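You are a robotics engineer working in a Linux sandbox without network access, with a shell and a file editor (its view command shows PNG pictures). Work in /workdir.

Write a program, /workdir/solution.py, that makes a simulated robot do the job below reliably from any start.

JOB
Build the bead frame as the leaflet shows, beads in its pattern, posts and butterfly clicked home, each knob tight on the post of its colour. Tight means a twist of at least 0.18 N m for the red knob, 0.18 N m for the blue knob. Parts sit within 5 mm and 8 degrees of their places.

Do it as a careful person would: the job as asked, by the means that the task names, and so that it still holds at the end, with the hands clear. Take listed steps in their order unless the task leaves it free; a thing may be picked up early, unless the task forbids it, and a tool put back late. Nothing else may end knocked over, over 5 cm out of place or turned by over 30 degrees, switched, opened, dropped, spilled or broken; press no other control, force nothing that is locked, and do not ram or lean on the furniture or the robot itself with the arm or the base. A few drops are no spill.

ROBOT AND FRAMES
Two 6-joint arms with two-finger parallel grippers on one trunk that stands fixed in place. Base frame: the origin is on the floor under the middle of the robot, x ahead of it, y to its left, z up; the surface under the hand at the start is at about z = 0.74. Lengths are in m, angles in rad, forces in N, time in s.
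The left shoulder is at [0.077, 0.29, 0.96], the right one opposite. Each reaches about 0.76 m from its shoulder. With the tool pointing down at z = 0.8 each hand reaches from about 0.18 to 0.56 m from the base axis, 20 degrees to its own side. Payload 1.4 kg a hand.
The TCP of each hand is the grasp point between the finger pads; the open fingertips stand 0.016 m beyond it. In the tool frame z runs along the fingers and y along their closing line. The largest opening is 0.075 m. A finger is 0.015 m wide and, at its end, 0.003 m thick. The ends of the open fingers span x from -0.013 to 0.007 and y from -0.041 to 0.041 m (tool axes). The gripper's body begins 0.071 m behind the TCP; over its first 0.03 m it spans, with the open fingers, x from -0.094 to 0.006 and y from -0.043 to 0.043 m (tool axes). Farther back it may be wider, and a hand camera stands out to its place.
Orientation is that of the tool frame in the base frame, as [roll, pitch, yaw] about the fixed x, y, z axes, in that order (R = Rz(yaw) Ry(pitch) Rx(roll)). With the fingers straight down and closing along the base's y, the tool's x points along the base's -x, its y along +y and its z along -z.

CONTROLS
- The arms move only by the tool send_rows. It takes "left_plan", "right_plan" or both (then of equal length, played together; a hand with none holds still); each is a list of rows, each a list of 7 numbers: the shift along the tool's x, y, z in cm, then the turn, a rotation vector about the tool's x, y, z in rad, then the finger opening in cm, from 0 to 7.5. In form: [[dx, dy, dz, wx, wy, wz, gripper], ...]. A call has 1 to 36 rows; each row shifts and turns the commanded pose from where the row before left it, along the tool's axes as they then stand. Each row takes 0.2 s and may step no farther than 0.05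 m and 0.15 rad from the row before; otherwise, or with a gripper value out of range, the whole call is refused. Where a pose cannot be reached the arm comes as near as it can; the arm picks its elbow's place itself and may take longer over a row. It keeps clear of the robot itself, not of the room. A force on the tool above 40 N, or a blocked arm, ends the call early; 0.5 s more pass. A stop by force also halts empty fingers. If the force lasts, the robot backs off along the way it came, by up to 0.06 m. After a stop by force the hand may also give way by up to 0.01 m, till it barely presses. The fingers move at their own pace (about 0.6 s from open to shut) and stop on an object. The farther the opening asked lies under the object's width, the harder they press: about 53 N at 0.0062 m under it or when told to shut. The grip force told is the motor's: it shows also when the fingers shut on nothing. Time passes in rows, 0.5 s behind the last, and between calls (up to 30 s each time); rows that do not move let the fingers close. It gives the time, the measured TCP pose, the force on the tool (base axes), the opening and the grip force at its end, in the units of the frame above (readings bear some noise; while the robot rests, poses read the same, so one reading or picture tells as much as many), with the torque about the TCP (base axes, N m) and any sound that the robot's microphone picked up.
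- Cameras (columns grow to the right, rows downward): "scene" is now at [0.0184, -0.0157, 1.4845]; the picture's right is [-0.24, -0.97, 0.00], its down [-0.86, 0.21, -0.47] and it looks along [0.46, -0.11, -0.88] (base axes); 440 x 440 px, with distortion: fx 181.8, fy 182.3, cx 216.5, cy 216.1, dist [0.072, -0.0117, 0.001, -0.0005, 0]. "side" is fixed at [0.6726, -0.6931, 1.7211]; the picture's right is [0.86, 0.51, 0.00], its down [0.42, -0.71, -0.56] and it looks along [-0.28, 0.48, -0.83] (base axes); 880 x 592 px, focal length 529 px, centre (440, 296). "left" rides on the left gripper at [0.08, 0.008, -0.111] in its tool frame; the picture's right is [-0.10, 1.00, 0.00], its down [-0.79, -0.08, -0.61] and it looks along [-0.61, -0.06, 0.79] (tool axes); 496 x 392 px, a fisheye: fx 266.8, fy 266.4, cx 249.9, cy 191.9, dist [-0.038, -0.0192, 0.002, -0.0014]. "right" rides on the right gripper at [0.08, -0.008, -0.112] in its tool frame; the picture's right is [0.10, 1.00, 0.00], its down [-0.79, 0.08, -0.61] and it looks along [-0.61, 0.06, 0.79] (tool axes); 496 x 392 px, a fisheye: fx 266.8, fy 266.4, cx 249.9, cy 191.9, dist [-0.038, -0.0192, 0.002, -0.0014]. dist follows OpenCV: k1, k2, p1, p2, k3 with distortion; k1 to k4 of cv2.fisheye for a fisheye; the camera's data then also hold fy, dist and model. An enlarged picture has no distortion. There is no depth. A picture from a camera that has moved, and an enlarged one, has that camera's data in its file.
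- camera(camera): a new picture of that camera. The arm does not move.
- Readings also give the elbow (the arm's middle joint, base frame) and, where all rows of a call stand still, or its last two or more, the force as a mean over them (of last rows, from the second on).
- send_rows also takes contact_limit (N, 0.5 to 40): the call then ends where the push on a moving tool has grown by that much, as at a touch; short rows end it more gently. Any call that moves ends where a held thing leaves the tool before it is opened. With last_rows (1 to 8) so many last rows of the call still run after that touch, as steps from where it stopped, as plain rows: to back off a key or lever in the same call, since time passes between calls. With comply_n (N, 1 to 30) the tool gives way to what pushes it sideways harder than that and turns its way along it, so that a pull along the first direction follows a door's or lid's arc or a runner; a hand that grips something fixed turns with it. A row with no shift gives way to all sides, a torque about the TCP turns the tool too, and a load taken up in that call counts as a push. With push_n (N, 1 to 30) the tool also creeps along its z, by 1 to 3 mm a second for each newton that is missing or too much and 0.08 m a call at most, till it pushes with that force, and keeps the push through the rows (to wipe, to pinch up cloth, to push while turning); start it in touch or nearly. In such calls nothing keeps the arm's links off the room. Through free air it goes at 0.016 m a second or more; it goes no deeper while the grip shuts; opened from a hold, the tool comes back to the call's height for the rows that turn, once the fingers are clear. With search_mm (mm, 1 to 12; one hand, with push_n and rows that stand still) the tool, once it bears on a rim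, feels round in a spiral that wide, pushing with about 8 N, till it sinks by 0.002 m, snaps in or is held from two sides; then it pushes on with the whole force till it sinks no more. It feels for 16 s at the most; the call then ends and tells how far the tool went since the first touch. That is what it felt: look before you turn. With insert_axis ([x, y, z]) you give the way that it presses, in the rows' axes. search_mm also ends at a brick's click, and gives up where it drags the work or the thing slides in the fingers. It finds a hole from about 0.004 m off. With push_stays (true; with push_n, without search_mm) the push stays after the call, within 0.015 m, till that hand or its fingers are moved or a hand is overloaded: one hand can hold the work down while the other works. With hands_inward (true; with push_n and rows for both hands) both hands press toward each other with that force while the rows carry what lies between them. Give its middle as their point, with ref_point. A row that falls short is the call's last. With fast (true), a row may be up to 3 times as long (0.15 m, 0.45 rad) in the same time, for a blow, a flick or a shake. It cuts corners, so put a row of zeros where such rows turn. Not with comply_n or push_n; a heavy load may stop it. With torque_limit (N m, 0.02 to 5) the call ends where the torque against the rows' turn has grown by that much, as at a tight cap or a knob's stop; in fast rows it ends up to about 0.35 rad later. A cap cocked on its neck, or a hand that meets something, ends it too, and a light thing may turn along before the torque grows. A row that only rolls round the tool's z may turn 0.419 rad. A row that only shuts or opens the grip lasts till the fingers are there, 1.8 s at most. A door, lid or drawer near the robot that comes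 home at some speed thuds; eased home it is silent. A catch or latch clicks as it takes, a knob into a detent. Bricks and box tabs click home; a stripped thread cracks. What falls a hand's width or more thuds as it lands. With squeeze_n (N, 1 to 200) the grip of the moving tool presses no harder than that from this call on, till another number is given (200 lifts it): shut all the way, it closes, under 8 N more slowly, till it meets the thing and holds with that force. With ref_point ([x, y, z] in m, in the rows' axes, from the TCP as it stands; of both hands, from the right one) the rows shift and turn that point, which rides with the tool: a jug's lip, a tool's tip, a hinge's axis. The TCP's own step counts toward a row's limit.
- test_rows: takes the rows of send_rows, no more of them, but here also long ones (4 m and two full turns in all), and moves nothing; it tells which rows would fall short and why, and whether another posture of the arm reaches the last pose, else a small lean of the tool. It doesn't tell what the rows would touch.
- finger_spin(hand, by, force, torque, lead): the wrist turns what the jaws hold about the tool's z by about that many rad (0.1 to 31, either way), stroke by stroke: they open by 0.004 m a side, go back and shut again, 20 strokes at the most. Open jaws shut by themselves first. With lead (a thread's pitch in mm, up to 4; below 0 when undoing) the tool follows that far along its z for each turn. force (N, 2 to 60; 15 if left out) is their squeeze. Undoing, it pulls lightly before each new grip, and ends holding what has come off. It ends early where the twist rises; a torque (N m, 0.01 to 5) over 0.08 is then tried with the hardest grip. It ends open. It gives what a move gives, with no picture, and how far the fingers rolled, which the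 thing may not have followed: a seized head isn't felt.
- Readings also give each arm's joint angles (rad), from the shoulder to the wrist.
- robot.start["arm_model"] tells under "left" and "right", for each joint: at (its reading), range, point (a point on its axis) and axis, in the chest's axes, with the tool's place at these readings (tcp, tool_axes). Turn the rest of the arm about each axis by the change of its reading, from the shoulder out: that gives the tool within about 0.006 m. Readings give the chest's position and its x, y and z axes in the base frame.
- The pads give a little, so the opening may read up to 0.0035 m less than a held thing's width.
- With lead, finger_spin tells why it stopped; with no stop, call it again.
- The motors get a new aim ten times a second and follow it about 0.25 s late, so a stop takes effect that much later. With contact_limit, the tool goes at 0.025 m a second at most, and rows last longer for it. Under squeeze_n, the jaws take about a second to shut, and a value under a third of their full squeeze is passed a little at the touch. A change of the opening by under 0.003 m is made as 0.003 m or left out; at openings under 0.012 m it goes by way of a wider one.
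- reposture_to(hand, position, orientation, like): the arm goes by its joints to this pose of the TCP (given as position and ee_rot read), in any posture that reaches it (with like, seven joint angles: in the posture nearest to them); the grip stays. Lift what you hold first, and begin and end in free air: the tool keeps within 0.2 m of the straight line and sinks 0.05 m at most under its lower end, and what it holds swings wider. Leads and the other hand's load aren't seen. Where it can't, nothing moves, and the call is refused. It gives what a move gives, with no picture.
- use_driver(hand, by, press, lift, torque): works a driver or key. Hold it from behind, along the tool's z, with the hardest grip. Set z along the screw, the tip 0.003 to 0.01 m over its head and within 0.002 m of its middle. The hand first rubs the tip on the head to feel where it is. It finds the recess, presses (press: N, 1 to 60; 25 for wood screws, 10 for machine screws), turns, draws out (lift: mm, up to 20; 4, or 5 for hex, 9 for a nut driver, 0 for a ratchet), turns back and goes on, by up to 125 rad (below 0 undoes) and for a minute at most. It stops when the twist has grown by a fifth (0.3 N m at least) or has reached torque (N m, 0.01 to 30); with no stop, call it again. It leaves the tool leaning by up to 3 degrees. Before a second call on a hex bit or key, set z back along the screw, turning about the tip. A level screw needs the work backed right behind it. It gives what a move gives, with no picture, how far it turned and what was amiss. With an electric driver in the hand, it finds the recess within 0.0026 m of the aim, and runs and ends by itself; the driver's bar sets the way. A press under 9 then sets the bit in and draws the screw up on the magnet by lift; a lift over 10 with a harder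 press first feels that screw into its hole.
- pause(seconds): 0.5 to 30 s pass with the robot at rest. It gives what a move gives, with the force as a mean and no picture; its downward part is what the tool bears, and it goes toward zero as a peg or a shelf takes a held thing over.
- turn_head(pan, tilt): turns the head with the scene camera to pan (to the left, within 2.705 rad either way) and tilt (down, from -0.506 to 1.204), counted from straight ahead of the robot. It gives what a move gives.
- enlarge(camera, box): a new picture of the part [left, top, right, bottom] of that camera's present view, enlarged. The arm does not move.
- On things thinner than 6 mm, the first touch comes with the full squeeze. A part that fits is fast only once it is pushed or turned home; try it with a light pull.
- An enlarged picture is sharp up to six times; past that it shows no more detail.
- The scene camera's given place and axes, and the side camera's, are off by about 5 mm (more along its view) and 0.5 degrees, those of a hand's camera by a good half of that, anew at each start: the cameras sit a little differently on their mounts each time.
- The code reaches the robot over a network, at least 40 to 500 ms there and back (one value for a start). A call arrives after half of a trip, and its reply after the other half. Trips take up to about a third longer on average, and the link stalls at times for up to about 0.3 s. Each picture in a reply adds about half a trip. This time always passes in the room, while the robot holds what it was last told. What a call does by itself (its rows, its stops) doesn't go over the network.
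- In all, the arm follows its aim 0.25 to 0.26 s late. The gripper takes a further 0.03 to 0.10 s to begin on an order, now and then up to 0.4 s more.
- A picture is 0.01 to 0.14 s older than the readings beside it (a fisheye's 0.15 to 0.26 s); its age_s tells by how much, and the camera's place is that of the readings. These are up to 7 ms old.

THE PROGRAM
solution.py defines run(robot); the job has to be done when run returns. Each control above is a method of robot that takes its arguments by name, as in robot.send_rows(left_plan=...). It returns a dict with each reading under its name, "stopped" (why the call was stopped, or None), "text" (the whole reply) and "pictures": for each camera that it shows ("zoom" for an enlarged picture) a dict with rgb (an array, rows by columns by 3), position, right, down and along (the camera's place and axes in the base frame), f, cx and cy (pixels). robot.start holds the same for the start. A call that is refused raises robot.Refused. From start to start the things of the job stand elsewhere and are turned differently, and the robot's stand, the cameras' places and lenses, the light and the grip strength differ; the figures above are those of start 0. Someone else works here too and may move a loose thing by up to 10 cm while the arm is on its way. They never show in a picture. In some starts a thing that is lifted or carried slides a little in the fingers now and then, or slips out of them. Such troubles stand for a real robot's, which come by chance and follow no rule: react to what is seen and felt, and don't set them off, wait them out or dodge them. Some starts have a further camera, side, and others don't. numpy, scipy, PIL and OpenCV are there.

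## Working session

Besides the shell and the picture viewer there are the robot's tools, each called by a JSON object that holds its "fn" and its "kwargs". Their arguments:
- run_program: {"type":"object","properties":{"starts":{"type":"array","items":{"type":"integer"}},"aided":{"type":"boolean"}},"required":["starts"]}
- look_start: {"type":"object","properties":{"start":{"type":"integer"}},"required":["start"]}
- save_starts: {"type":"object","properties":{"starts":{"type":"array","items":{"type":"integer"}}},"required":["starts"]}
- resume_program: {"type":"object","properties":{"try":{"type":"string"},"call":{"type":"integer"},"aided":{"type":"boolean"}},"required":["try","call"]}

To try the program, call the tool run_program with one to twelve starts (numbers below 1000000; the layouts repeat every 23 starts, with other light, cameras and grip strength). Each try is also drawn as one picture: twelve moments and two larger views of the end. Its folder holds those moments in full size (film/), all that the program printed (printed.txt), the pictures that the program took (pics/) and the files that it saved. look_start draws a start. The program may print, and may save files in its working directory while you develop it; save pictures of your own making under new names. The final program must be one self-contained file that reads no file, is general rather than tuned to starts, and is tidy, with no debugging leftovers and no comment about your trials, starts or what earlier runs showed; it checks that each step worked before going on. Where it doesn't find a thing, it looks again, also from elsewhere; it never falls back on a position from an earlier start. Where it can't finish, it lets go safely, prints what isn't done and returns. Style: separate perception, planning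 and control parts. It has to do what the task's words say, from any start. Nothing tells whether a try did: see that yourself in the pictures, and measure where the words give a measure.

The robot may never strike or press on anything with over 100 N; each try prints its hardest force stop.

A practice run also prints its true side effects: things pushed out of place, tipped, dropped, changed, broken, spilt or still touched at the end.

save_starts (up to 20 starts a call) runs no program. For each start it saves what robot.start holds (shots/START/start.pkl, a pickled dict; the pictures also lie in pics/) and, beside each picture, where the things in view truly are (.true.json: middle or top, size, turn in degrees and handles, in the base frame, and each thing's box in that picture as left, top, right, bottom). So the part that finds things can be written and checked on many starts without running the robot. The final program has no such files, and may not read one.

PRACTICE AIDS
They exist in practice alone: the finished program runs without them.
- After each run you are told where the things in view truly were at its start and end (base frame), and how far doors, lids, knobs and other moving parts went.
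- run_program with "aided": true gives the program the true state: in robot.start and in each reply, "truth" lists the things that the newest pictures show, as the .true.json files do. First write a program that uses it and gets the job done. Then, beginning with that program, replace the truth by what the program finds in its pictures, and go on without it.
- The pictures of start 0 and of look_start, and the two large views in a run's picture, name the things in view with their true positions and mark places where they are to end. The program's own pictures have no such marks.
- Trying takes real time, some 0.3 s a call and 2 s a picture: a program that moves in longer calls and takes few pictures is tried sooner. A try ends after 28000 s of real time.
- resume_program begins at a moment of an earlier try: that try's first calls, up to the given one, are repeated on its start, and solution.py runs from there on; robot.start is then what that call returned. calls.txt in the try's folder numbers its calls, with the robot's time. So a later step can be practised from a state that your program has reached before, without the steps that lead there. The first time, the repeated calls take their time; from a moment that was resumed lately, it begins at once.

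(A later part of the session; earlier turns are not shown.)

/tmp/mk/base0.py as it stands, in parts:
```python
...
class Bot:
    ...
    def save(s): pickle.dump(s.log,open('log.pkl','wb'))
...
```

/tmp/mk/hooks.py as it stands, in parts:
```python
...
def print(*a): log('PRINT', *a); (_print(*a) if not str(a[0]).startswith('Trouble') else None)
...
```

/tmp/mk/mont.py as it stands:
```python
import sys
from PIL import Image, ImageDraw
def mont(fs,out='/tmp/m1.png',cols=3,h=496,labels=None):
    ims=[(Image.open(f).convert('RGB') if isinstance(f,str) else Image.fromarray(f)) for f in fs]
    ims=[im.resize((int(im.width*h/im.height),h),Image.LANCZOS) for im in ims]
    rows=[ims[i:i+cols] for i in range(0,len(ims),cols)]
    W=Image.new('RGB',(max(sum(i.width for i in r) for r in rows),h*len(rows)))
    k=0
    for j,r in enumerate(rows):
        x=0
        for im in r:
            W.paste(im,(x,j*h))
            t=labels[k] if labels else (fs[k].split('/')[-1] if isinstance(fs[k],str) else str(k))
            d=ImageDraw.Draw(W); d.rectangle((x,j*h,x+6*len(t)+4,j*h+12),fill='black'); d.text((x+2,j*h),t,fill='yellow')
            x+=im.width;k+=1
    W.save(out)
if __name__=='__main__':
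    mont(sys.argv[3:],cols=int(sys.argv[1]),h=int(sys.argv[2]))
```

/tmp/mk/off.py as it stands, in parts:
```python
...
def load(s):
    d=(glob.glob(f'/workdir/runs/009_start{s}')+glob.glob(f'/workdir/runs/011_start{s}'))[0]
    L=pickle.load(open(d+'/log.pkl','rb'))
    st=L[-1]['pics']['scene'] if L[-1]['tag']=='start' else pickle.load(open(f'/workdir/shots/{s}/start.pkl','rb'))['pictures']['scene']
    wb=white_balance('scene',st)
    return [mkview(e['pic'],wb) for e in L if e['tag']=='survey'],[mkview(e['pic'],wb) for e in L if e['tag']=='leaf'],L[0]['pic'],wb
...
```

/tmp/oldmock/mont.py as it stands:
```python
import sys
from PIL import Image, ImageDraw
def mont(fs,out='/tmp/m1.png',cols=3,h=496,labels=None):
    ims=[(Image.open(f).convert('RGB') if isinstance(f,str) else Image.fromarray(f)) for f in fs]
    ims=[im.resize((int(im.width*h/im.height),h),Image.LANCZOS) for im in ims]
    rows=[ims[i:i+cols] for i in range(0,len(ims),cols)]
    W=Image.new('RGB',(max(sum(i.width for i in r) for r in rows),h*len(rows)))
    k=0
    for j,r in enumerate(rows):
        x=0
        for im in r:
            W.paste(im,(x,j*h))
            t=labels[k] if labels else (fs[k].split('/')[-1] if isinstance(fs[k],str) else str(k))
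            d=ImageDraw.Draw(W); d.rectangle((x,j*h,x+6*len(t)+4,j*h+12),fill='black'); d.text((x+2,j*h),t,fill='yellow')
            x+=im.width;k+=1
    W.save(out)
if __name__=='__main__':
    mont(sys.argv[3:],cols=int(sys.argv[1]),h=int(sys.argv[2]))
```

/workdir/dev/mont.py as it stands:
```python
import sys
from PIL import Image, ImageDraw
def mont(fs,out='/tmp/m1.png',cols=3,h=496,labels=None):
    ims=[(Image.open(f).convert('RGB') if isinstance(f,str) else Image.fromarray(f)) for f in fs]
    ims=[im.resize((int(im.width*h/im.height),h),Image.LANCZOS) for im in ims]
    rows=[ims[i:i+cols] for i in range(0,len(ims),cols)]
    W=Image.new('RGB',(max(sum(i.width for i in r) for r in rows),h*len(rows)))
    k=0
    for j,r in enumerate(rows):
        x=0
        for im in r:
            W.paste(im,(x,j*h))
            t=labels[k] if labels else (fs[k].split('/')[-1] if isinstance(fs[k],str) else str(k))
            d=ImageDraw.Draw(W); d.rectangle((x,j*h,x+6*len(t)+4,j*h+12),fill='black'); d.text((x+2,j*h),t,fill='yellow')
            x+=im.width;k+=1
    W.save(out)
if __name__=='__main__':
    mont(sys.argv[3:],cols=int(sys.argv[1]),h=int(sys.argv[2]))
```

```bash
cd /workdir; P=runs/051_start211/pics; python3 dev/mont.py 4 330 $P/440_zoom.png $P/442_zoom.png $P/448_zoom.png $P/451_zoom.png $P/467_zoom.png $P/468_zoom.png $P/469_zoom.png $P/473_zoom.png runs/051_start211/film/08_320s.png runs/051_start211/film/09_401s.png runs/051_start211/film/10_556s.png runs/051_start211/film/11_624s.png; ls $P | sed -n '700,790p' | grep -v json | tr '\n' ' '
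```

```text
(no output)
```

View /tmp/m1.png

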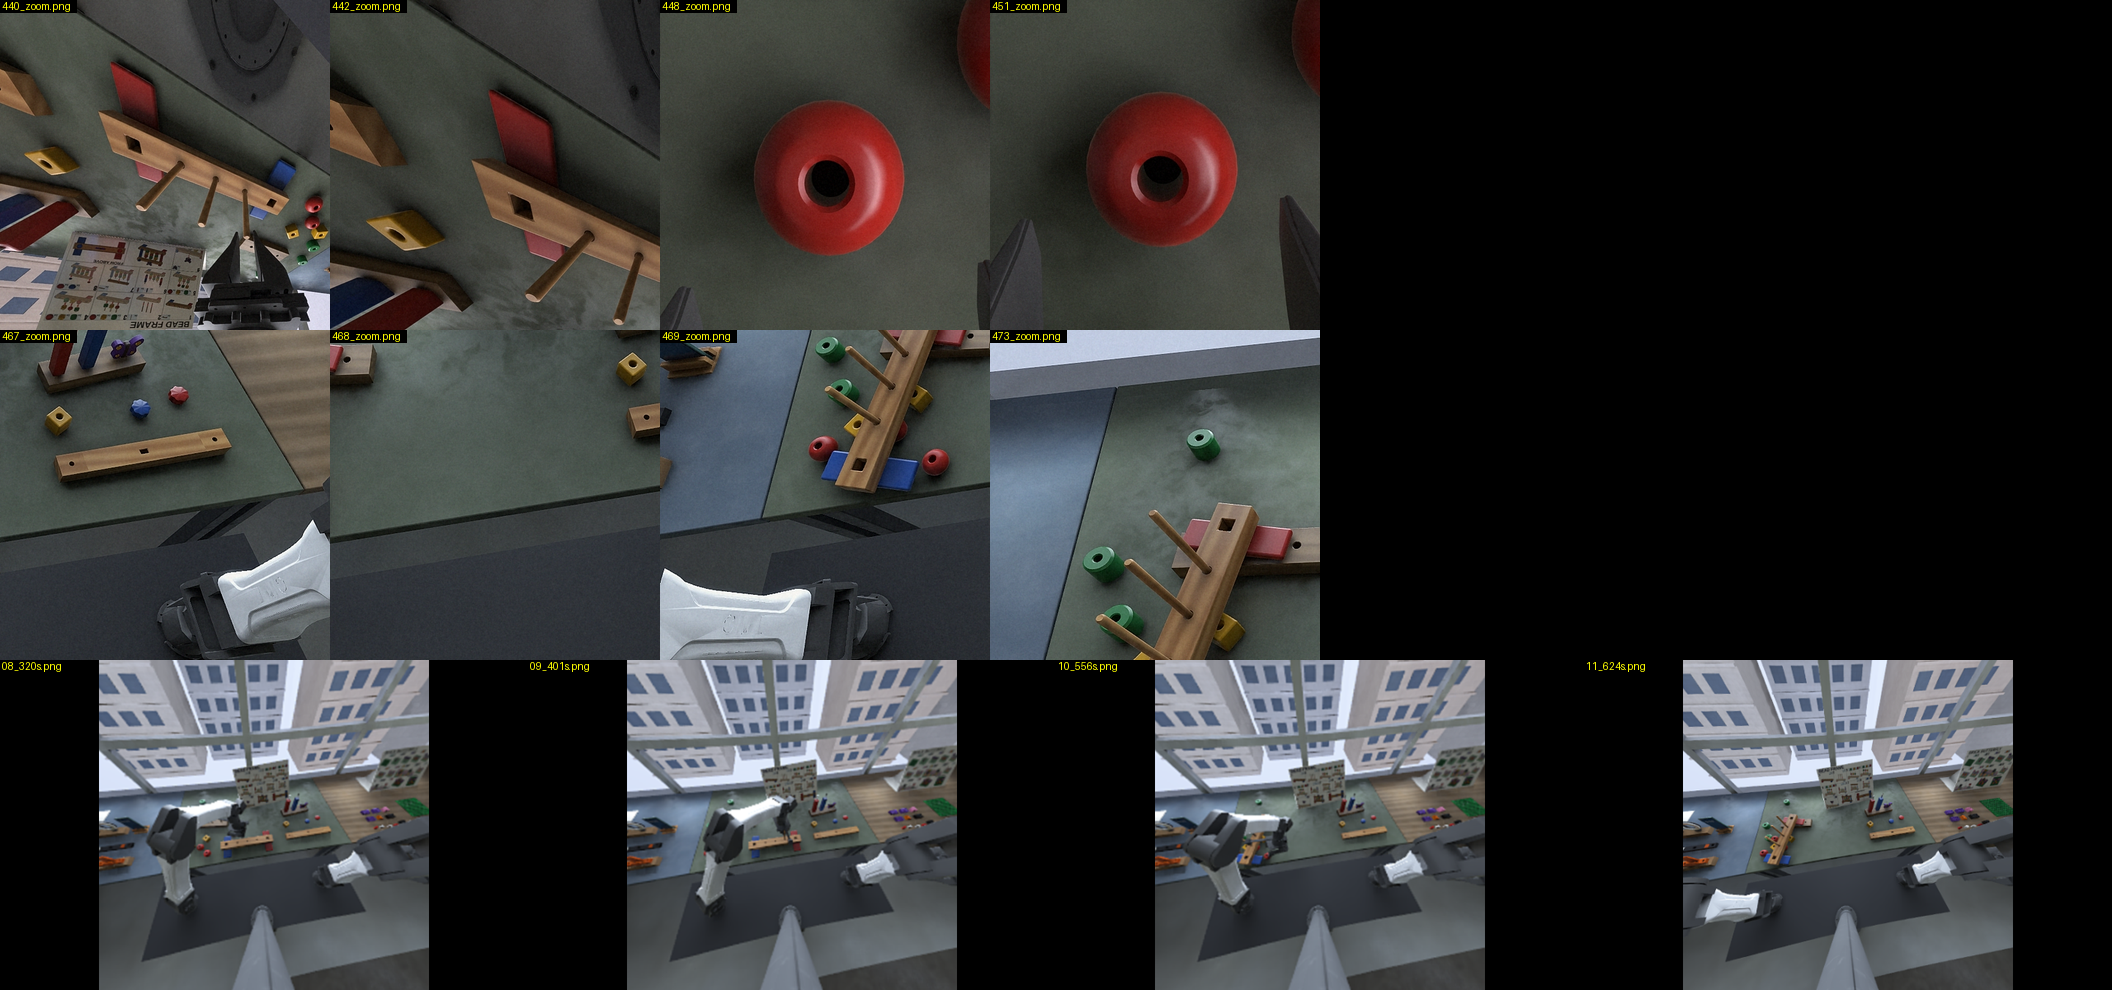

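```bash
cd /workdir; ls runs/051_start211; cat dev/hooks.py; cat build.sh; cat src/c_robot.py
```

```text
calls.txt
film
film.png
pics
printed.txt
solution.py
# ---------------- dev hooks (not part of the final program) ----------------
import pickle, time, traceback, base64, zlib
from PIL import Image
np.set_printoptions(precision=4, suppress=True, linewidth=200)
LOGF = open('log.txt', 'w'); CALLS = [0, 0.0]; VIEWS = []
def log(*a):
    if a == ('',): return
    LOGF.write(f'[{CALLS[0]} {CALLS[1]:.0f}s] ' + ' '.join(str(x) for x in a) + '\n'); LOGF.flush()
def mm(d): return '(' + ' '.join(f'{v*1000:.1f}' for v in d[:3]) + ' | ' + ' '.join(f'{v/DEG:.1f}' for v in d[3:]) + ')'
class Spy:
    def __init__(s, r): s.__dict__['r'] = r
    def __getattr__(s, n):
        f = getattr(s.r, n)
        if n in ('start', 'Refused'): return f
        def g(**k):
            r = f(**k); CALLS[0] += 1; CALLS[1] = r.get('t', CALLS[1])
            if 'truth' in r: watch(r['truth'])
            extra = [l for l in r['text'].split('\n') if l and not l.startswith(('left', 'right', 't:', 'chest', 'head', 'stops so far'))]
            opts = {a: b for a, b in k.items() if not a.endswith('_plan') and a != 'insert_axis'}
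            if n not in ('enlarge', 'camera', 'turn_head') and (extra or r['stopped']):
                h = k.get('hand') or ('left' if 'left_plan' in k else 'right')
                log('  call', n, h, opts, 'F', r.get(h + '_ft_force'), 'w', r.get(h + '_width'), ' / '.join(extra)[:420])
            return r
        return g
_fit = fit_outline; QUIET = [False]
def overlay(view, solids, poses):
    im = np.ascontiguousarray(np.clip(view.rgb, 0, 255).astype(np.uint8))
    for pose, col in poses:
        for s in solids:
            if view.local(apply(pose, s.corners))[:, 2].min() > 0.01:
                cv2.polylines(im, [np.round(np.clip(view.silhouette(pose, s), -3000, 3000) * 8).astype(np.int32)], True, col, 1, cv2.LINE_AA, 3)
    return im
def kind_of(solids):
    return next((k for k, s in SHAPES.items() if solids[0] is s.solids[0]), '?')
def keep(view, tag, **k):
    VIEWS.append(dict(tag=tag, rgb=np.clip(view.raw, 0, 255).astype(np.uint8), focal=view.focal, middle=view.middle, pose=view.pose, **k))
    pickle.dump(VIEWS, open('views.pkl', 'wb'))
_vinit = View.__init__
def vinit(s, rgb, *a, **k): _vinit(s, rgb, *a, **k); s.raw = rgb
View.__init__ = vinit
def traced(cls, *names):
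    for n in names:
        def wrap(f, n=n):
            def g(s, *a, **k):
                log(n, *[getattr(x, 'kind', getattr(x, 'hand', '')) for x in a]); return f(s, *a, **k)
            return g
        setattr(cls, n, wrap(getattr(cls, n)))
def checkpoint(w, tag=''):
    class P(pickle.Pickler):
        def persistent_id(s, o):
            if isinstance(o, Spy): return 'robot'
            if isinstance(o, Shape): return next(k for k, v in SHAPES.items() if v is o)
            if isinstance(o, type) and o.__name__ in globals(): return 'class ' + o.__name__
    import io
    for l in w.cameras.lenses.values(): l['rgb'] = np.zeros(l['rgb'].shape[:2] + (0,), np.uint8)
    f = io.BytesIO(); P(f, 2).dump(w); open(f'ck{CALLS[0]:04d}.pkl', 'wb').write(f.getvalue()); log('CHECKPOINT', tag)
def restore(robot, blob, call):
    import io
    class U(pickle.Unpickler):
        def persistent_load(s, k): return robot if k == 'robot' else globals()[k[6:]] if k.startswith('class ') else SHAPES[k]
    CALLS[0] = call
    return U(io.BytesIO(zlib.decompress(base64.b64decode(blob)))).load()
def snap(w, name, points, pad, tag):
    v = w.cameras.look(name, points, pad); Image.fromarray(np.clip(v.raw, 0, 255).astype(np.uint8)).save(f's{CALLS[0]:04d}_{tag}.jpg', quality=90); return v
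_locate = locate
def locate(views, solids, pose, doubt, others=(), turns=(0,)):
    f = _locate(views, solids, pose, doubt, others, turns); k = kind_of(solids)
    log('  fit', k, len(views), mm(difference(f.pose, pose)), f'sup {f.support:.2f} mer {f.merit:.2f} n {f.seen:.0f}')
    pics(f'f{CALLS[0]:04d}_{k.replace(" ", "")}.jpg', [overlay(v, solids, [(pose, (255, 0, 255)), (f.pose, (0, 255, 255))]) for v in views])
    return f
def pics(name, ims):
    h = max(i.shape[0] for i in ims); Image.fromarray(np.hstack([np.pad(i, ((0, h - i.shape[0]), (0, 0), (0, 0))) for i in ims])).save(name, quality=85)
RESUME = None
TRACEF = open('trace.txt', 'w'); _finish = Arm.finish
def finish(s, reply, options):
    r = read_pose(reply, s.hand)
    TRACEF.write(f"[{CALLS[0]}] {s.hand} at {r[:3,3].round(4)} read-cmd {mm(difference(r, s.command))} trim {mm(s.trim)} F {reply[s.hand+'_ft_force']} M {reply[s.hand+'_moment']} w {reply[s.hand+'_width']} {'PUSH' if 'push_n' in options else ''} {'STOP' if reply['stopped'] else ''}\n"); TRACEF.flush()
    return _finish(s, reply, options)
Arm.finish = finish
_refine = Workshop.refine
def refine(s, name, solids, *a, **k):
    global fit_outline
    def logged(views, solids, pose, doubt, others, reach, start):
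        f = _fit(views, solids, pose, doubt, others, reach, start); kind = kind_of(solids)
        log('  refine', kind, len(views), mm(difference(f.pose, start)), f'sup {f.support:.2f} mer {f.merit:.2f} n {f.seen:.0f} z {f.pose[2,3]:.4f}')
        pics(f'r{CALLS[0]:04d}_{kind.replace(" ", "")}.jpg', [overlay(v, solids, [(f.pose, (0, 255, 255))]) for v in views])
        return f
    fit_outline = logged
    try: return _refine(s, name, solids, *a, **k)
    finally: fit_outline = _fit
Workshop.refine = refine
def side_snap(w, points, tag, pad=0.0):
    if not hasattr(side_snap, 'p'): side_snap.p = w.robot.camera(camera='side')['pictures']['side']
    p = side_snap.p; v = View(p['rgb'], p['f'], (p['cx'], p['cy']), given_pose(p)); px = v.pixels(points)
    c = (px.min(0)+px.max(0))/2; h = max(np.ptp(px, axis=0).max()/2, 40)
    z = w.robot.enlarge(camera='side', box=[int(x) for x in (*c-h, *c+h)])['pictures']['zoom']
    Image.fromarray(z['rgb']).save(f's{CALLS[0]:04d}_{tag}.jpg', quality=92)
TRUTH = {}
def watch(things):
    for name in {t['name'] for t in things}:
        for t in (t for t in things if t['name'] == name):
            c = np.array(t['centre']); known = TRUTH.setdefault(name, [])
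            if not any(np.linalg.norm(c - k) < 0.004 for k in known):
                known.append(c)
                if CALLS[0] > 30: log('    truth', name, t['centre'], 'yaw', t.get('yaw'), 'tilt', t.get('tilt'))
_measure = Workshop.measure; LOOKS = []; _look = Cameras.look
def look(s, *a, **k):
    v = _look(s, *a, **k); v.call = CALLS[0]; LOOKS[:] = [v]; return v
Cameras.look = look
DUMP = open('fits.pkl', 'wb')
def plain(bodies): return [(p, (s.corners.astype(np.float32), s.colour)) for p, s in bodies]
_locate2 = locate
def locate(views, solids, pose, doubt, others=(), turns=(0,)):
    f = _locate2(views, solids, pose, doubt, others, turns)
    if hasattr(views[0], 'call'):
        corners = apply(pose, np.vstack([s.bounds for s in solids]))
        near = [b for b in others if any(v.near([b], corners, 60) for v in views)]
        pickle.dump(dict(kind=kind_of(solids), views=[(v.call, v.focal, v.middle, v.pose, plain(v.blinds)) for v in views], solids=None if kind_of(solids) != 'base' or len(solids) == 3 else plain([(0, s) for s in solids]),
                         pose=pose, doubt=doubt, others=plain(near), turns=turns, fit=f.pose, merit=f.merit, support=f.support), DUMP); DUMP.flush()
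    return f
_print = print
def print(*a): log('PRINT', *a); (_print(*a) if not str(a[0]).startswith('Trouble') else None)
_cal = Workshop.calibrate
def calibrate(s, count):
    _cal(s, count); log('  calibrated', len(s.cameras.calibration.sightings), *[(h, (m.errors[:6] / DEG).round(1).tolist(), (m.shift * 1000).round().tolist()) for h, m in s.models.items()])
    if count == 3: checkpoint(s, 'ready')
Workshop.calibrate = calibrate
_build = Job.build
def build(s, step):
    log('BUILD', s.done, step.kind); _build(s, step); s.done += 1; checkpoint(s, 'built %d' % s.done); s.done -= 1
Job.build = build
traced(Workshop, 'take', 'rake_into_reach', 'put_down', 'recover', 'look_again', 'calibrate')
traced(Job, 'hover', 'set_up_base', 'empty_hand', 'press_home', 'reclaim')
traced(Workshop, 'make_sure', 'search', 'spot')
_la = Workshop.look_again
def look_again(s):
    old = list(s.things); _la(s)
    log('  gone', [(t.kind, t.centre.round(3).tolist()) for t in old if t not in s.things], 'new', [(t.kind, t.centre.round(3).tolist(), round(lean(t.pose) / DEG), round(t.merit, 2)) for t in s.things if t not in old],
        'missing', [k for k, n in KIT.items() if sum(t.kind == k for t in s.things) < n], 'base', s.base.pose[:2, 3], round(heading(s.base.pose) / DEG, 1))
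    top = LAST_TOP[0]; im = np.ascontiguousarray(np.clip(top.rgb, 0, 255).astype(np.uint8))
    for b in bodies_of(s.things): cv2.polylines(im, [np.round(np.clip(top.silhouette(*b), -3000, 3000) * 8).astype(np.int32)], True, (0, 255, 255), 1, cv2.LINE_AA, 3)
    Image.fromarray(im).save(f't{CALLS[0]:04d}_top.jpg', quality=88)
Workshop.look_again = look_again
LAST_TOP = [None]; _top_view = top_view
def top_view(*a, **k): LAST_TOP[0] = _top_view(*a, **k); return LAST_TOP[0]
_take = Workshop.take
def take(s, plan):
    t = plan.thing.pose @ plan.grasp
    log('  plan', plan.hand, plan.thing.kind, plan.thing.centre.round(3), 'slant', round(np.arccos(-t[2, 2]) / DEG), 'cost', round(plan.cost, 1), 'to', plan.end[:3, 3].round(3)); return _take(s, plan)
Workshop.take = take
_run = run
def run(robot):
    t0 = time.time()
    try:
        if RESUME:
            job = restore(Spy(robot), *RESUME)
            for t in job.things: t.__dict__.setdefault('faint', False)
            if 'patch' in globals(): patch(job)
            try:
                for step in job.steps[job.done:]:
                    job.persist(job.build, step); job.done += 1
            except Trouble as trouble: print('Giving up', trouble)
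            job.wind_up()
        else: _run(Spy(robot))
    except Exception:
        log(traceback.format_exc()); _print(traceback.format_exc()[-400:])
    log('real', round(time.time() - t0), 'cpu', round(time.process_time()))
#!/bin/bash
# ./build.sh [dev files] [runs/X/ckNNNN.pkl]: joins src/*.py into solution.py (and dev/sol.py for offline tests)
cd /workdir
python3 - "$@" <<'PY'
import sys,glob,base64,zlib
s='\n\n'.join(open(f).read().rstrip('\n')+'\n' for f in sorted(glob.glob('src/*.py')))
open('dev/sol.py','w').write(s)
if not sys.argv[1:]: s=''.join(l for l in s.splitlines(True) if not l.lstrip().startswith('log('))
if sys.argv[1:]!=['-n']:
    for f in sys.argv[1:]:
        if f.endswith('.pkl'): s+=f"\nRESUME=({base64.b64encode(zlib.compress(open(f,'rb').read()))!r},{int(f[-8:-4])})\n"
        else: s+='\n\n'+open(f).read()
    open('solution.py','w').write(s)
    compile(s,'solution.py','exec')
PY
# ======================================================================================
# The model of the robot.
# ======================================================================================

SIDES = {"left": -1, "right": 1}
DOWN = np.diag([-1.0, 1.0, -1.0])
UPPER_ARM, FOREARM, WRIST_DROP = 0.264, np.array([0.245, 0, 0.06]), 0.074
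STRAIGHT = np.arctan2(FOREARM[2], FOREARM[0])        # the elbow's angle when the arm is stretched out
WRIST_TO_TCP = np.array([0.044, 0, 0.1663])
JOINT_RANGE = np.array([[-1.7, 1.7], [-0.6, 2.059], [0.30, 2.6], [-1.536, 1.536], [0.035, 3.107], [-2.059, 2.059]])
STIFFNESS = np.array([400, 400, 400, 11, 11, 9])     # of the joints, in N m per radian
PARKED = np.array([-1.6, -0.1, 1.75, 1.4, 1.57, 0.0])
WAITING = np.array([-0.35, -0.05, 1.7, 1.2, 1.57, 0.0])
HEAD = (-0.15, 1.0)                      # pan and tilt that show the whole table
HOME = np.array([0.0, 0.26, 1.64, 1.24, 1.57, 0.0])
WIDEST, FINGERTIP = 0.075, 0.016
CAMERA_PLACE = np.array([0.08, 0, -0.111])
BUMPER = block((0.058, 0, 0.838), (0.316, 0.984, 0.04))          # the robot keeps its hands out of this, by their readings


def shoulder(hand):
    return np.array([0.06, -0.3 * SIDES[hand], 0.96])


def spins(axis, angles):
    """Rotation matrices about the x, y or z axis (0, 1, 2) for an array of angles."""
    i, j = (axis + 1) % 3, (axis + 2) % 3
    axes = np.zeros(np.shape(angles) + (3, 3))
    axes[..., axis, axis] = 1
    axes[..., i, i] = axes[..., j, j] = np.cos(angles)
    axes[..., j, i] = np.sin(angles)
    axes[..., i, j] = -np.sin(angles)
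    return axes


def forward(hand, joints):
    """Tool poses for joint angles, and the places of the shoulder, elbow, forearm's end, wrist and wrist motor."""
    side, q = SIDES[hand], np.moveaxis(np.asarray(joints, float), -1, 0)
    plane = spins(2, side * q[0])
    root = shoulder(hand) + 0.02 * plane[..., 0]
    elbow = root + UPPER_ARM * (plane @ spins(1, q[1]))[..., 2]
    end = elbow + plane @ spins(1, q[1] + q[2] - np.pi / 2) @ FOREARM
    link = plane @ spins(1, q[1] + q[2] + q[3] - np.pi)
    wrist = end - WRIST_DROP * link[..., 2]
    tool = np.zeros(q.shape[1:] + (4, 4))
    tool[..., :3, :3] = link @ spins(0, side * (np.pi / 2 - q[4])) @ spins(2, -side * q[5]) @ DOWN
    tool[..., :3, 3] = wrist + tool[..., :3, :3] @ WRIST_TO_TCP
    tool[..., 3, 3] = 1
    return tool, (root, elbow, end, wrist, wrist + 0.065 * link[..., 0])


def solve_joints(hand, tools):
    """Joint angles for tool poses; out of reach, the elbow comes out straight and so out of range."""
    side = SIDES[hand]
    wrist = tools[..., :3, 3] - tools[..., :3, :3] @ WRIST_TO_TCP - shoulder(hand)
    azimuth = np.arctan2(wrist[..., 1], wrist[..., 0])
    m = spins(2, -azimuth) @ tools[..., :3, :3] @ DOWN
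    pitch = np.arctan2(m[..., 0, 2], m[..., 2, 2])
    roll = -np.arcsin(np.clip(m[..., 1, 2], -1, 1))
    yaw = np.arctan2(m[..., 1, 0], m[..., 1, 1])
    out = np.hypot(wrist[..., 0], wrist[..., 1]) - 0.02 + WRIST_DROP * np.sin(pitch)
    up = wrist[..., 2] + WRIST_DROP * np.cos(pitch)
    length = np.linalg.norm(FOREARM)
    bend = np.arccos(np.clip((out ** 2 + up ** 2 - UPPER_ARM ** 2 - length ** 2) / (2 * UPPER_ARM * length), -1, 1))
    lift = np.arctan2(out, up) - np.arctan2(length * np.sin(bend), UPPER_ARM + length * np.cos(bend))
    elbow = bend + STRAIGHT
    return np.stack([side * azimuth, lift, elbow, pitch + np.pi - lift - elbow, np.pi / 2 - side * roll, -side * yaw], -1)


def gravity_torques(hand, joints):
    """Rough torques of the arm's own weight about the three pitch joints, which bend under them."""
    tool, (root, elbow, end, wrist, _) = forward(hand, joints)
    outward = spins(2, SIDES[hand] * np.asarray(joints)[..., 0])[..., 0]
    masses = [(1.2, (root + elbow) / 2), (1.0, (elbow + end) / 2), (0.45, (end + wrist) / 2),
              (1.05, wrist + 0.05 * tool[..., :3, 2])]
    return np.stack([sum(9.81 * mass * ((place - pivot) * outward).sum(-1) for mass, place in masses[i:])
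                     for i, pivot in enumerate((root, elbow, end))], -1)


def joint_effects(hand, joints):
    """The tool's nudge for a radian of each joint, as rows."""
    side, (tool, (root, elbow, end, wrist, motor)) = SIDES[hand], forward(hand, joints)
    sideways = spins(2, side * joints[..., 0])[..., 1]
    axes = np.stack([0 * root + side * Z, *[sideways] * 3, -side * unit(motor - wrist), side * tool[..., :3, 2]], -2)
    levers = tool[..., None, :3, 3] - np.stack([0 * root + shoulder(hand), root, elbow, end, wrist, wrist], -2)
    return np.concatenate([np.cross(axes, levers), axes], -1)


def joint_rates(hand, joints, velocity):
    """The joints' rates that shift the tool with this velocity, damped where the elbow is nearly straight."""
    effects = joint_effects(hand, joints)
    normal = effects @ np.swapaxes(effects, -1, -2) + 1e-4 * np.eye(6)
    return np.linalg.solve(normal, (effects[..., :3] @ velocity)[..., None])[..., 0]


class ArmModel:
    """The true arm, and how it differs from its readings.

    The errors are the joints' offsets and bending, the camera's mount, a shift of the tool and a tilt of the
    arm's root. The shift acts through the joints, and counts from what makes the readings right in the home posture.
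    """

    EXPECTED = np.r_[np.zeros(6), 0.0015, 0.0025, 0.006, np.zeros(11)]
    DOUBT = np.r_[0.01, 0.015, 0.015, 0.045, 0.03, 0.045, 0.001, 0.0015, 0.003,
                  [0.0025] * 3, [0.004] * 3, [0.002] * 3, 0.01, 0.01]

    def __init__(self, hand, mount):
        self.hand, self.given_mount = hand, mount
        self.set_errors(self.EXPECTED)

    def set_errors(self, errors):
        self.errors, self.mount = errors, nudged(self.given_mount, errors[9:15])
        self.root = frame(shoulder(self.hand)) @ turn(np.r_[errors[18:], 0]) @ frame(-shoulder(self.hand))
        self.shift = errors[15:18] + (forward(self.hand, HOME)[0] - self.tool(self.bent(HOME)))[:3, 3]

    def bent(self, read):
        joints = read + self.errors[:6]
        joints[..., 1:4] += self.errors[6:9] * gravity_torques(self.hand, read)
        return joints

    def true_joints(self, read):
        joints = self.bent(read)
        return joints + joint_rates(self.hand, joints, self.shift)

    def rough_reading(self, joints):
        return solve_joints(self.hand, frame(-self.shift) @ forward(self.hand, joints)[0]) - self.errors[:6]

    def reading(self, joints):
        """The tool poses that are read in these true postures."""
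        read = self.rough_reading(joints)
        for _ in range(10):
            read[..., 2] = np.maximum(read[..., 2], STRAIGHT + 0.15)
            read = read + 0.8 * (joints - self.true_joints(read))
        return forward(self.hand, read)[0]

    def tool(self, joints):
        return self.root @ forward(self.hand, joints)[0]

    def solve(self, tools):
        return solve_joints(self.hand, inverse(self.root) @ tools)

    def slack(self, joints):
        """How far the nearest joint is from the end of its range, truly or by its reading.

        A shift toward the shoulder keeps the true elbow from getting straight.
        """
        read = self.rough_reading(joints)
        elbow = 3.4 * (read[..., 2] + self.errors[2] - STRAIGHT - 0.707 * (joints[..., 2] - STRAIGHT)) - 0.1
        margins = np.minimum(np.minimum(joints, read) - JOINT_RANGE[:, 0], JOINT_RANGE[:, 1] - np.maximum(joints, read))
        return np.minimum(margins.min(-1), np.minimum(elbow, read[..., 2] - STRAIGHT - 0.17))

    def reach(self, points):
        """The level distance of points from the shoulder, counting what the shift takes from the arm's length."""
        ways = np.asarray(points)[..., :2] - shoulder(self.hand)[:2]
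        return np.linalg.norm(ways, axis=-1) + np.maximum(0, -2 * unit(ways) @ self.shift[:2])


FINGER = [(0.006, 0.016, 0.003), (-0.008, 0.016, 0.003), (0.006, -0.008, 0.006), (-0.028, -0.008, 0.006),
          (0.006, -0.035, 0.017), (-0.050, -0.035, 0.017), (0.006, -0.052, 0.029), (-0.075, -0.052, 0.029),
          (0.006, -0.066, 0.029), (-0.094, -0.066, 0.029), (-0.094, -0.060, 0.029)]      # x, z, thickness
PALM = [block((-0.044, 0, -0.076), (0.100, 0.090, 0.028)),
        turned([(0.031, -0.17), (0.031, -0.09)], centre=(-0.044, 0, 0), sides=12)]


def gripper_solids(opening):
    """The fingers, the palm and the motor in the tool frame."""
    fingers = []
    for side in (-1, 1):
        for part in (FINGER[:4], FINGER[2:]):
            fingers.append(Solid([(x, side * (opening / 2 + y), z) for x, z, thickness in part for y in (0, thickness)]))
    return fingers + PALM


def camera_solids(hand):
    """The hand's camera and its bracket in the tool frame."""
    y = -0.008 * SIDES[hand]
    return [block((0.03, y / 2, -0.115), (0.09, 0.014, 0.010)), block((0.086, y, -0.116), (0.028, 0.024, 0.028))]


def arm_bodies(model, joints, opening):
    """The links and the gripper of an arm in this posture."""
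    points = apply(model.root, np.array(forward(model.hand, joints)[1]))
    bodies = [(model.tool(joints), solid) for solid in gripper_solids(opening) + camera_solids(model.hand)]
        axis, length = unit(b - a), np.linalg.norm(b - a)
        side = unit(np.cross(axis, (1, 2, 3)))
        bodies.append((frame(a, np.c_[side, np.cross(axis, side), axis]),
                       turned([(0.05, -0.04), (0.05, length + 0.04)], sides=8)))
    return bodies


def trunk_bodies(hand):
    """The platform, the head's pole and this arm's own root."""
    solids = [block((0.03, 0, 0.86), (0.24, 0.85, 0.07)), block((-0.02, 0, 1.2), (0.08, 0.08, 0.7)),
              block(shoulder(hand), (0.10, 0.10, 0.14))]
    return [(np.eye(4), solid) for solid in solids]
```

```bash
cd /workdir; cat > solution.py <<'E'
def run(robot):
    print(robot.start["text"])
    for c in ("scene", "left", "side"):
        try:
            robot.camera(camera=c)
        except Exception as e:
            print(c, e)
E
```

```text
(no output)
```

{"fn": "resume_program", "kwargs": {"try": "051_start211", "call": 417}}

```text
start 211: the program ran to its end; ended at 521 s after 3 calls; force stops 0; side effects: bf rod1 is still touched; bf base is still touched; picture: runs/052_start211/film.png
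truly, at the start (base frame, m): frame base middle [0.51, -0.037, 0.762], turned 104.0 degrees; wooden rod middle [0.544, 0.338, 0.827], turned 174.0 degrees; wooden rod middle [0.537, 0.274, 0.827], turned 174.0 degrees; wooden rod middle [0.529, 0.209, 0.827], turned 174.0 degrees; ball bead middle [0.277, 0.05, 0.757], turned -77.0 degrees; ball bead middle [0.399, 0.215, 0.757], turned -15.0 degrees; ball bead middle [0.311, 0.293, 0.757], turned -34.0 degrees; cube bead middle [0.285, 0.115, 0.757], turned 180.0 degrees; cube bead middle [0.415, 0.307, 0.757], turned -39.0 degrees; cube bead middle [0.305, -0.021, 0.757], turned 146.0 degrees; drum bead middle [0.547, 0.484, 0.757], turned 35.0 degrees; drum bead middle [0.447, 0.442, 0.757], turned -147.0 degrees; drum bead middle [0.757, 0.368, 0.757], turned -14.0 degrees; top rail middle [0.35, -0.389, 0.754], turned 91.0 degrees; red post middle [0.55, -0.282, 0.843], turned -83.0 degrees; red knob middle [0.465, -0.509, 0.75], turned -15.0 degrees
truly, at the end (base frame, m): frame base middle [0.238, -0.087, 0.872], turned 24.0 degrees; wooden rod middle [0.202, -0.1, 0.966], turned 118.0 degrees; wooden rod middle [0.148, -0.125, 0.862], turned 119.0 degrees; wooden rod middle [0.173, -0.113, 0.911], turned 146.0 degrees; ball bead middle [0.342, 0.457, 0.757], turned 47.0 degrees; ball bead middle [0.359, 0.34, 0.757], turned 16.0 degrees; ball bead middle [0.324, 0.293, 0.757], turned -31.0 degrees; cube bead middle [0.381, 0.398, 0.757], turned -150.0 degrees; cube bead middle [0.415, 0.307, 0.757], turned -39.0 degrees; cube bead middle [0.442, -0.257, 0.757], turned -150.0 degrees; drum bead middle [0.547, 0.484, 0.757], turned 35.0 degrees; drum bead middle [0.447, 0.442, 0.757], turned -147.0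 degrees; drum bead middle [0.757, 0.368, 0.757], turned -14.0 degrees; top rail middle [0.35, -0.389, 0.754], turned 91.0 degrees; red post middle [0.55, -0.282, 0.843], turned -83.0 degrees; red knob middle [0.465, -0.509, 0.75], turned -15.0 degrees
t: 519.6
left_position: [0.3853, -0.0216, 1.021]
left_ee_rot: [2.889, -0.52, 0.541]
left_ft_force: [20.4, 7.2, 23.5]
left_moment: [-1.27, 2.77, 0.26]
left_width: 0.0432
left_finger_force: 41.1
left_joint angles: [1.042, 0.424, 0.0, 1.349, 1.086, 2.077, -1.7]
left_elbow: [0.125, 0.189, 1.201]
right_position: [0.0274, -0.5435, 1.0221]
right_ee_rot: [-3.135, 0.182, 1.48]
right_ft_force: [0.4, 0.0, -0.2]
right_moment: [-0.02, 0.02, -0.01]
right_width: 0.0639
right_finger_force: 0.0
right_joint angles: [-1.698, -0.087, 0.0, 1.724, 1.323, 1.571, -0.037]
right_elbow: [0.0599, -0.2971, 1.223]
left joints allow a turn about the tool's z of: [0.175, -4.014]
chest position: [0.0, -0.0001, 0.9601]
chest axes: [[1.0, 0.0, -0.0001], [0.0, 1.0, 0.0], [0.0001, 0.0, 1.0]]
head pan, tilt: [-0.15, 1.0]
```

```bash
cd /workdir; cp /tmp/clean_051.py solution.py; ls runs/052_start211/ runs/052_start211/pics runs/052_start211/film
```

```text
runs/052_start211/:
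calls.txt
film
film.png
pics
printed.txt
solution.py

runs/052_start211/film:
00_0s.png
01_32s.png
02_62s.png
03_86s.png
04_112s.png
05_140s.png
06_186s.png
07_231s.png
08_284s.png
09_357s.png
10_448s.png
11_521s.png

runs/052_start211/pics:
462_scene.json
462_scene.png
463_left.json
463_left.png
464_side.json
464_side.png
```

View /workdir/runs/052_start211/film.png

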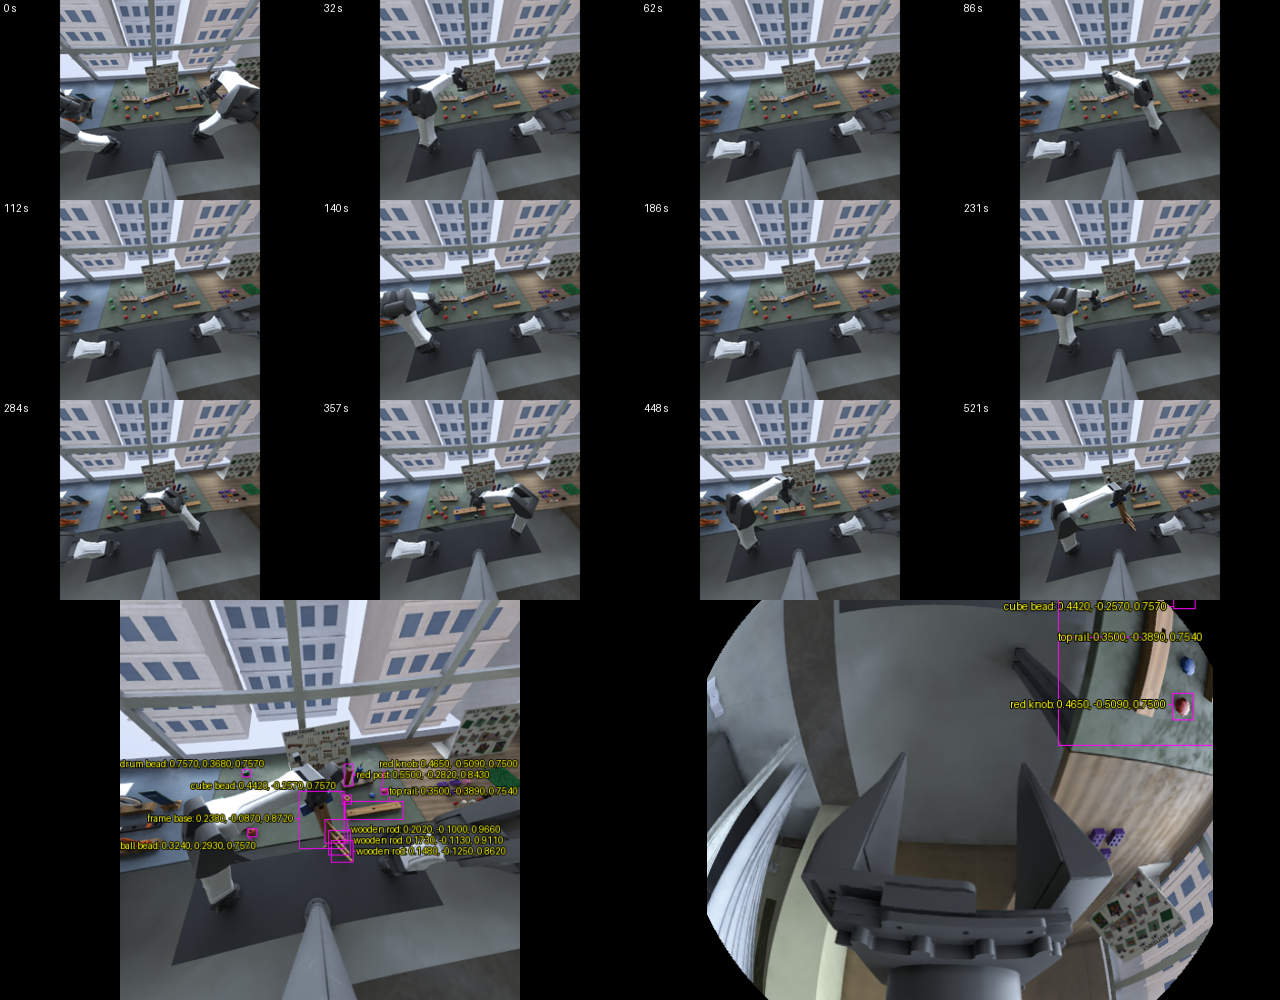

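```bash
cd /workdir; python3 - <<'E'
from PIL import Image
P='runs/052_start211/pics/'
s=Image.open(P+'464_side.png'); print(s.size)
import json
d=json.load(open(P+'464_side.json')); print(d)
import numpy as np
p=np.array([0.33,-0.05,0.95])-d['position']; x=p@d['right']/(p@d['along'])*d['f']+d['cx']; y=p@d['down']/(p@d['along'])*d['f']+d['cy']
a=s.crop((int(x-110),int(y-110),int(x+110),int(y+110))).resize((880,880),Image.LANCZOS)
b=Image.open(P+'462_scene.png').crop((150,150,300,300)).resize((880,880),Image.LANCZOS)
im=Image.new('RGB',(1760,880)); im.paste(a,(0,0)); im.paste(b,(880,0)); im.save('/tmp/m1.png')
E
```

```text
(880, 592)
{'position': [0.2824, -0.6148, 1.7562], 'right': [0.9819, -0.1894, 0.0], 'down': [-0.164, -0.8506, -0.4996], 'along': [0.0946, 0.4906, -0.8662], 'f': 490.2, 'cx': 440.0, 'cy': 296.0, 'age_s': 0.035}
```

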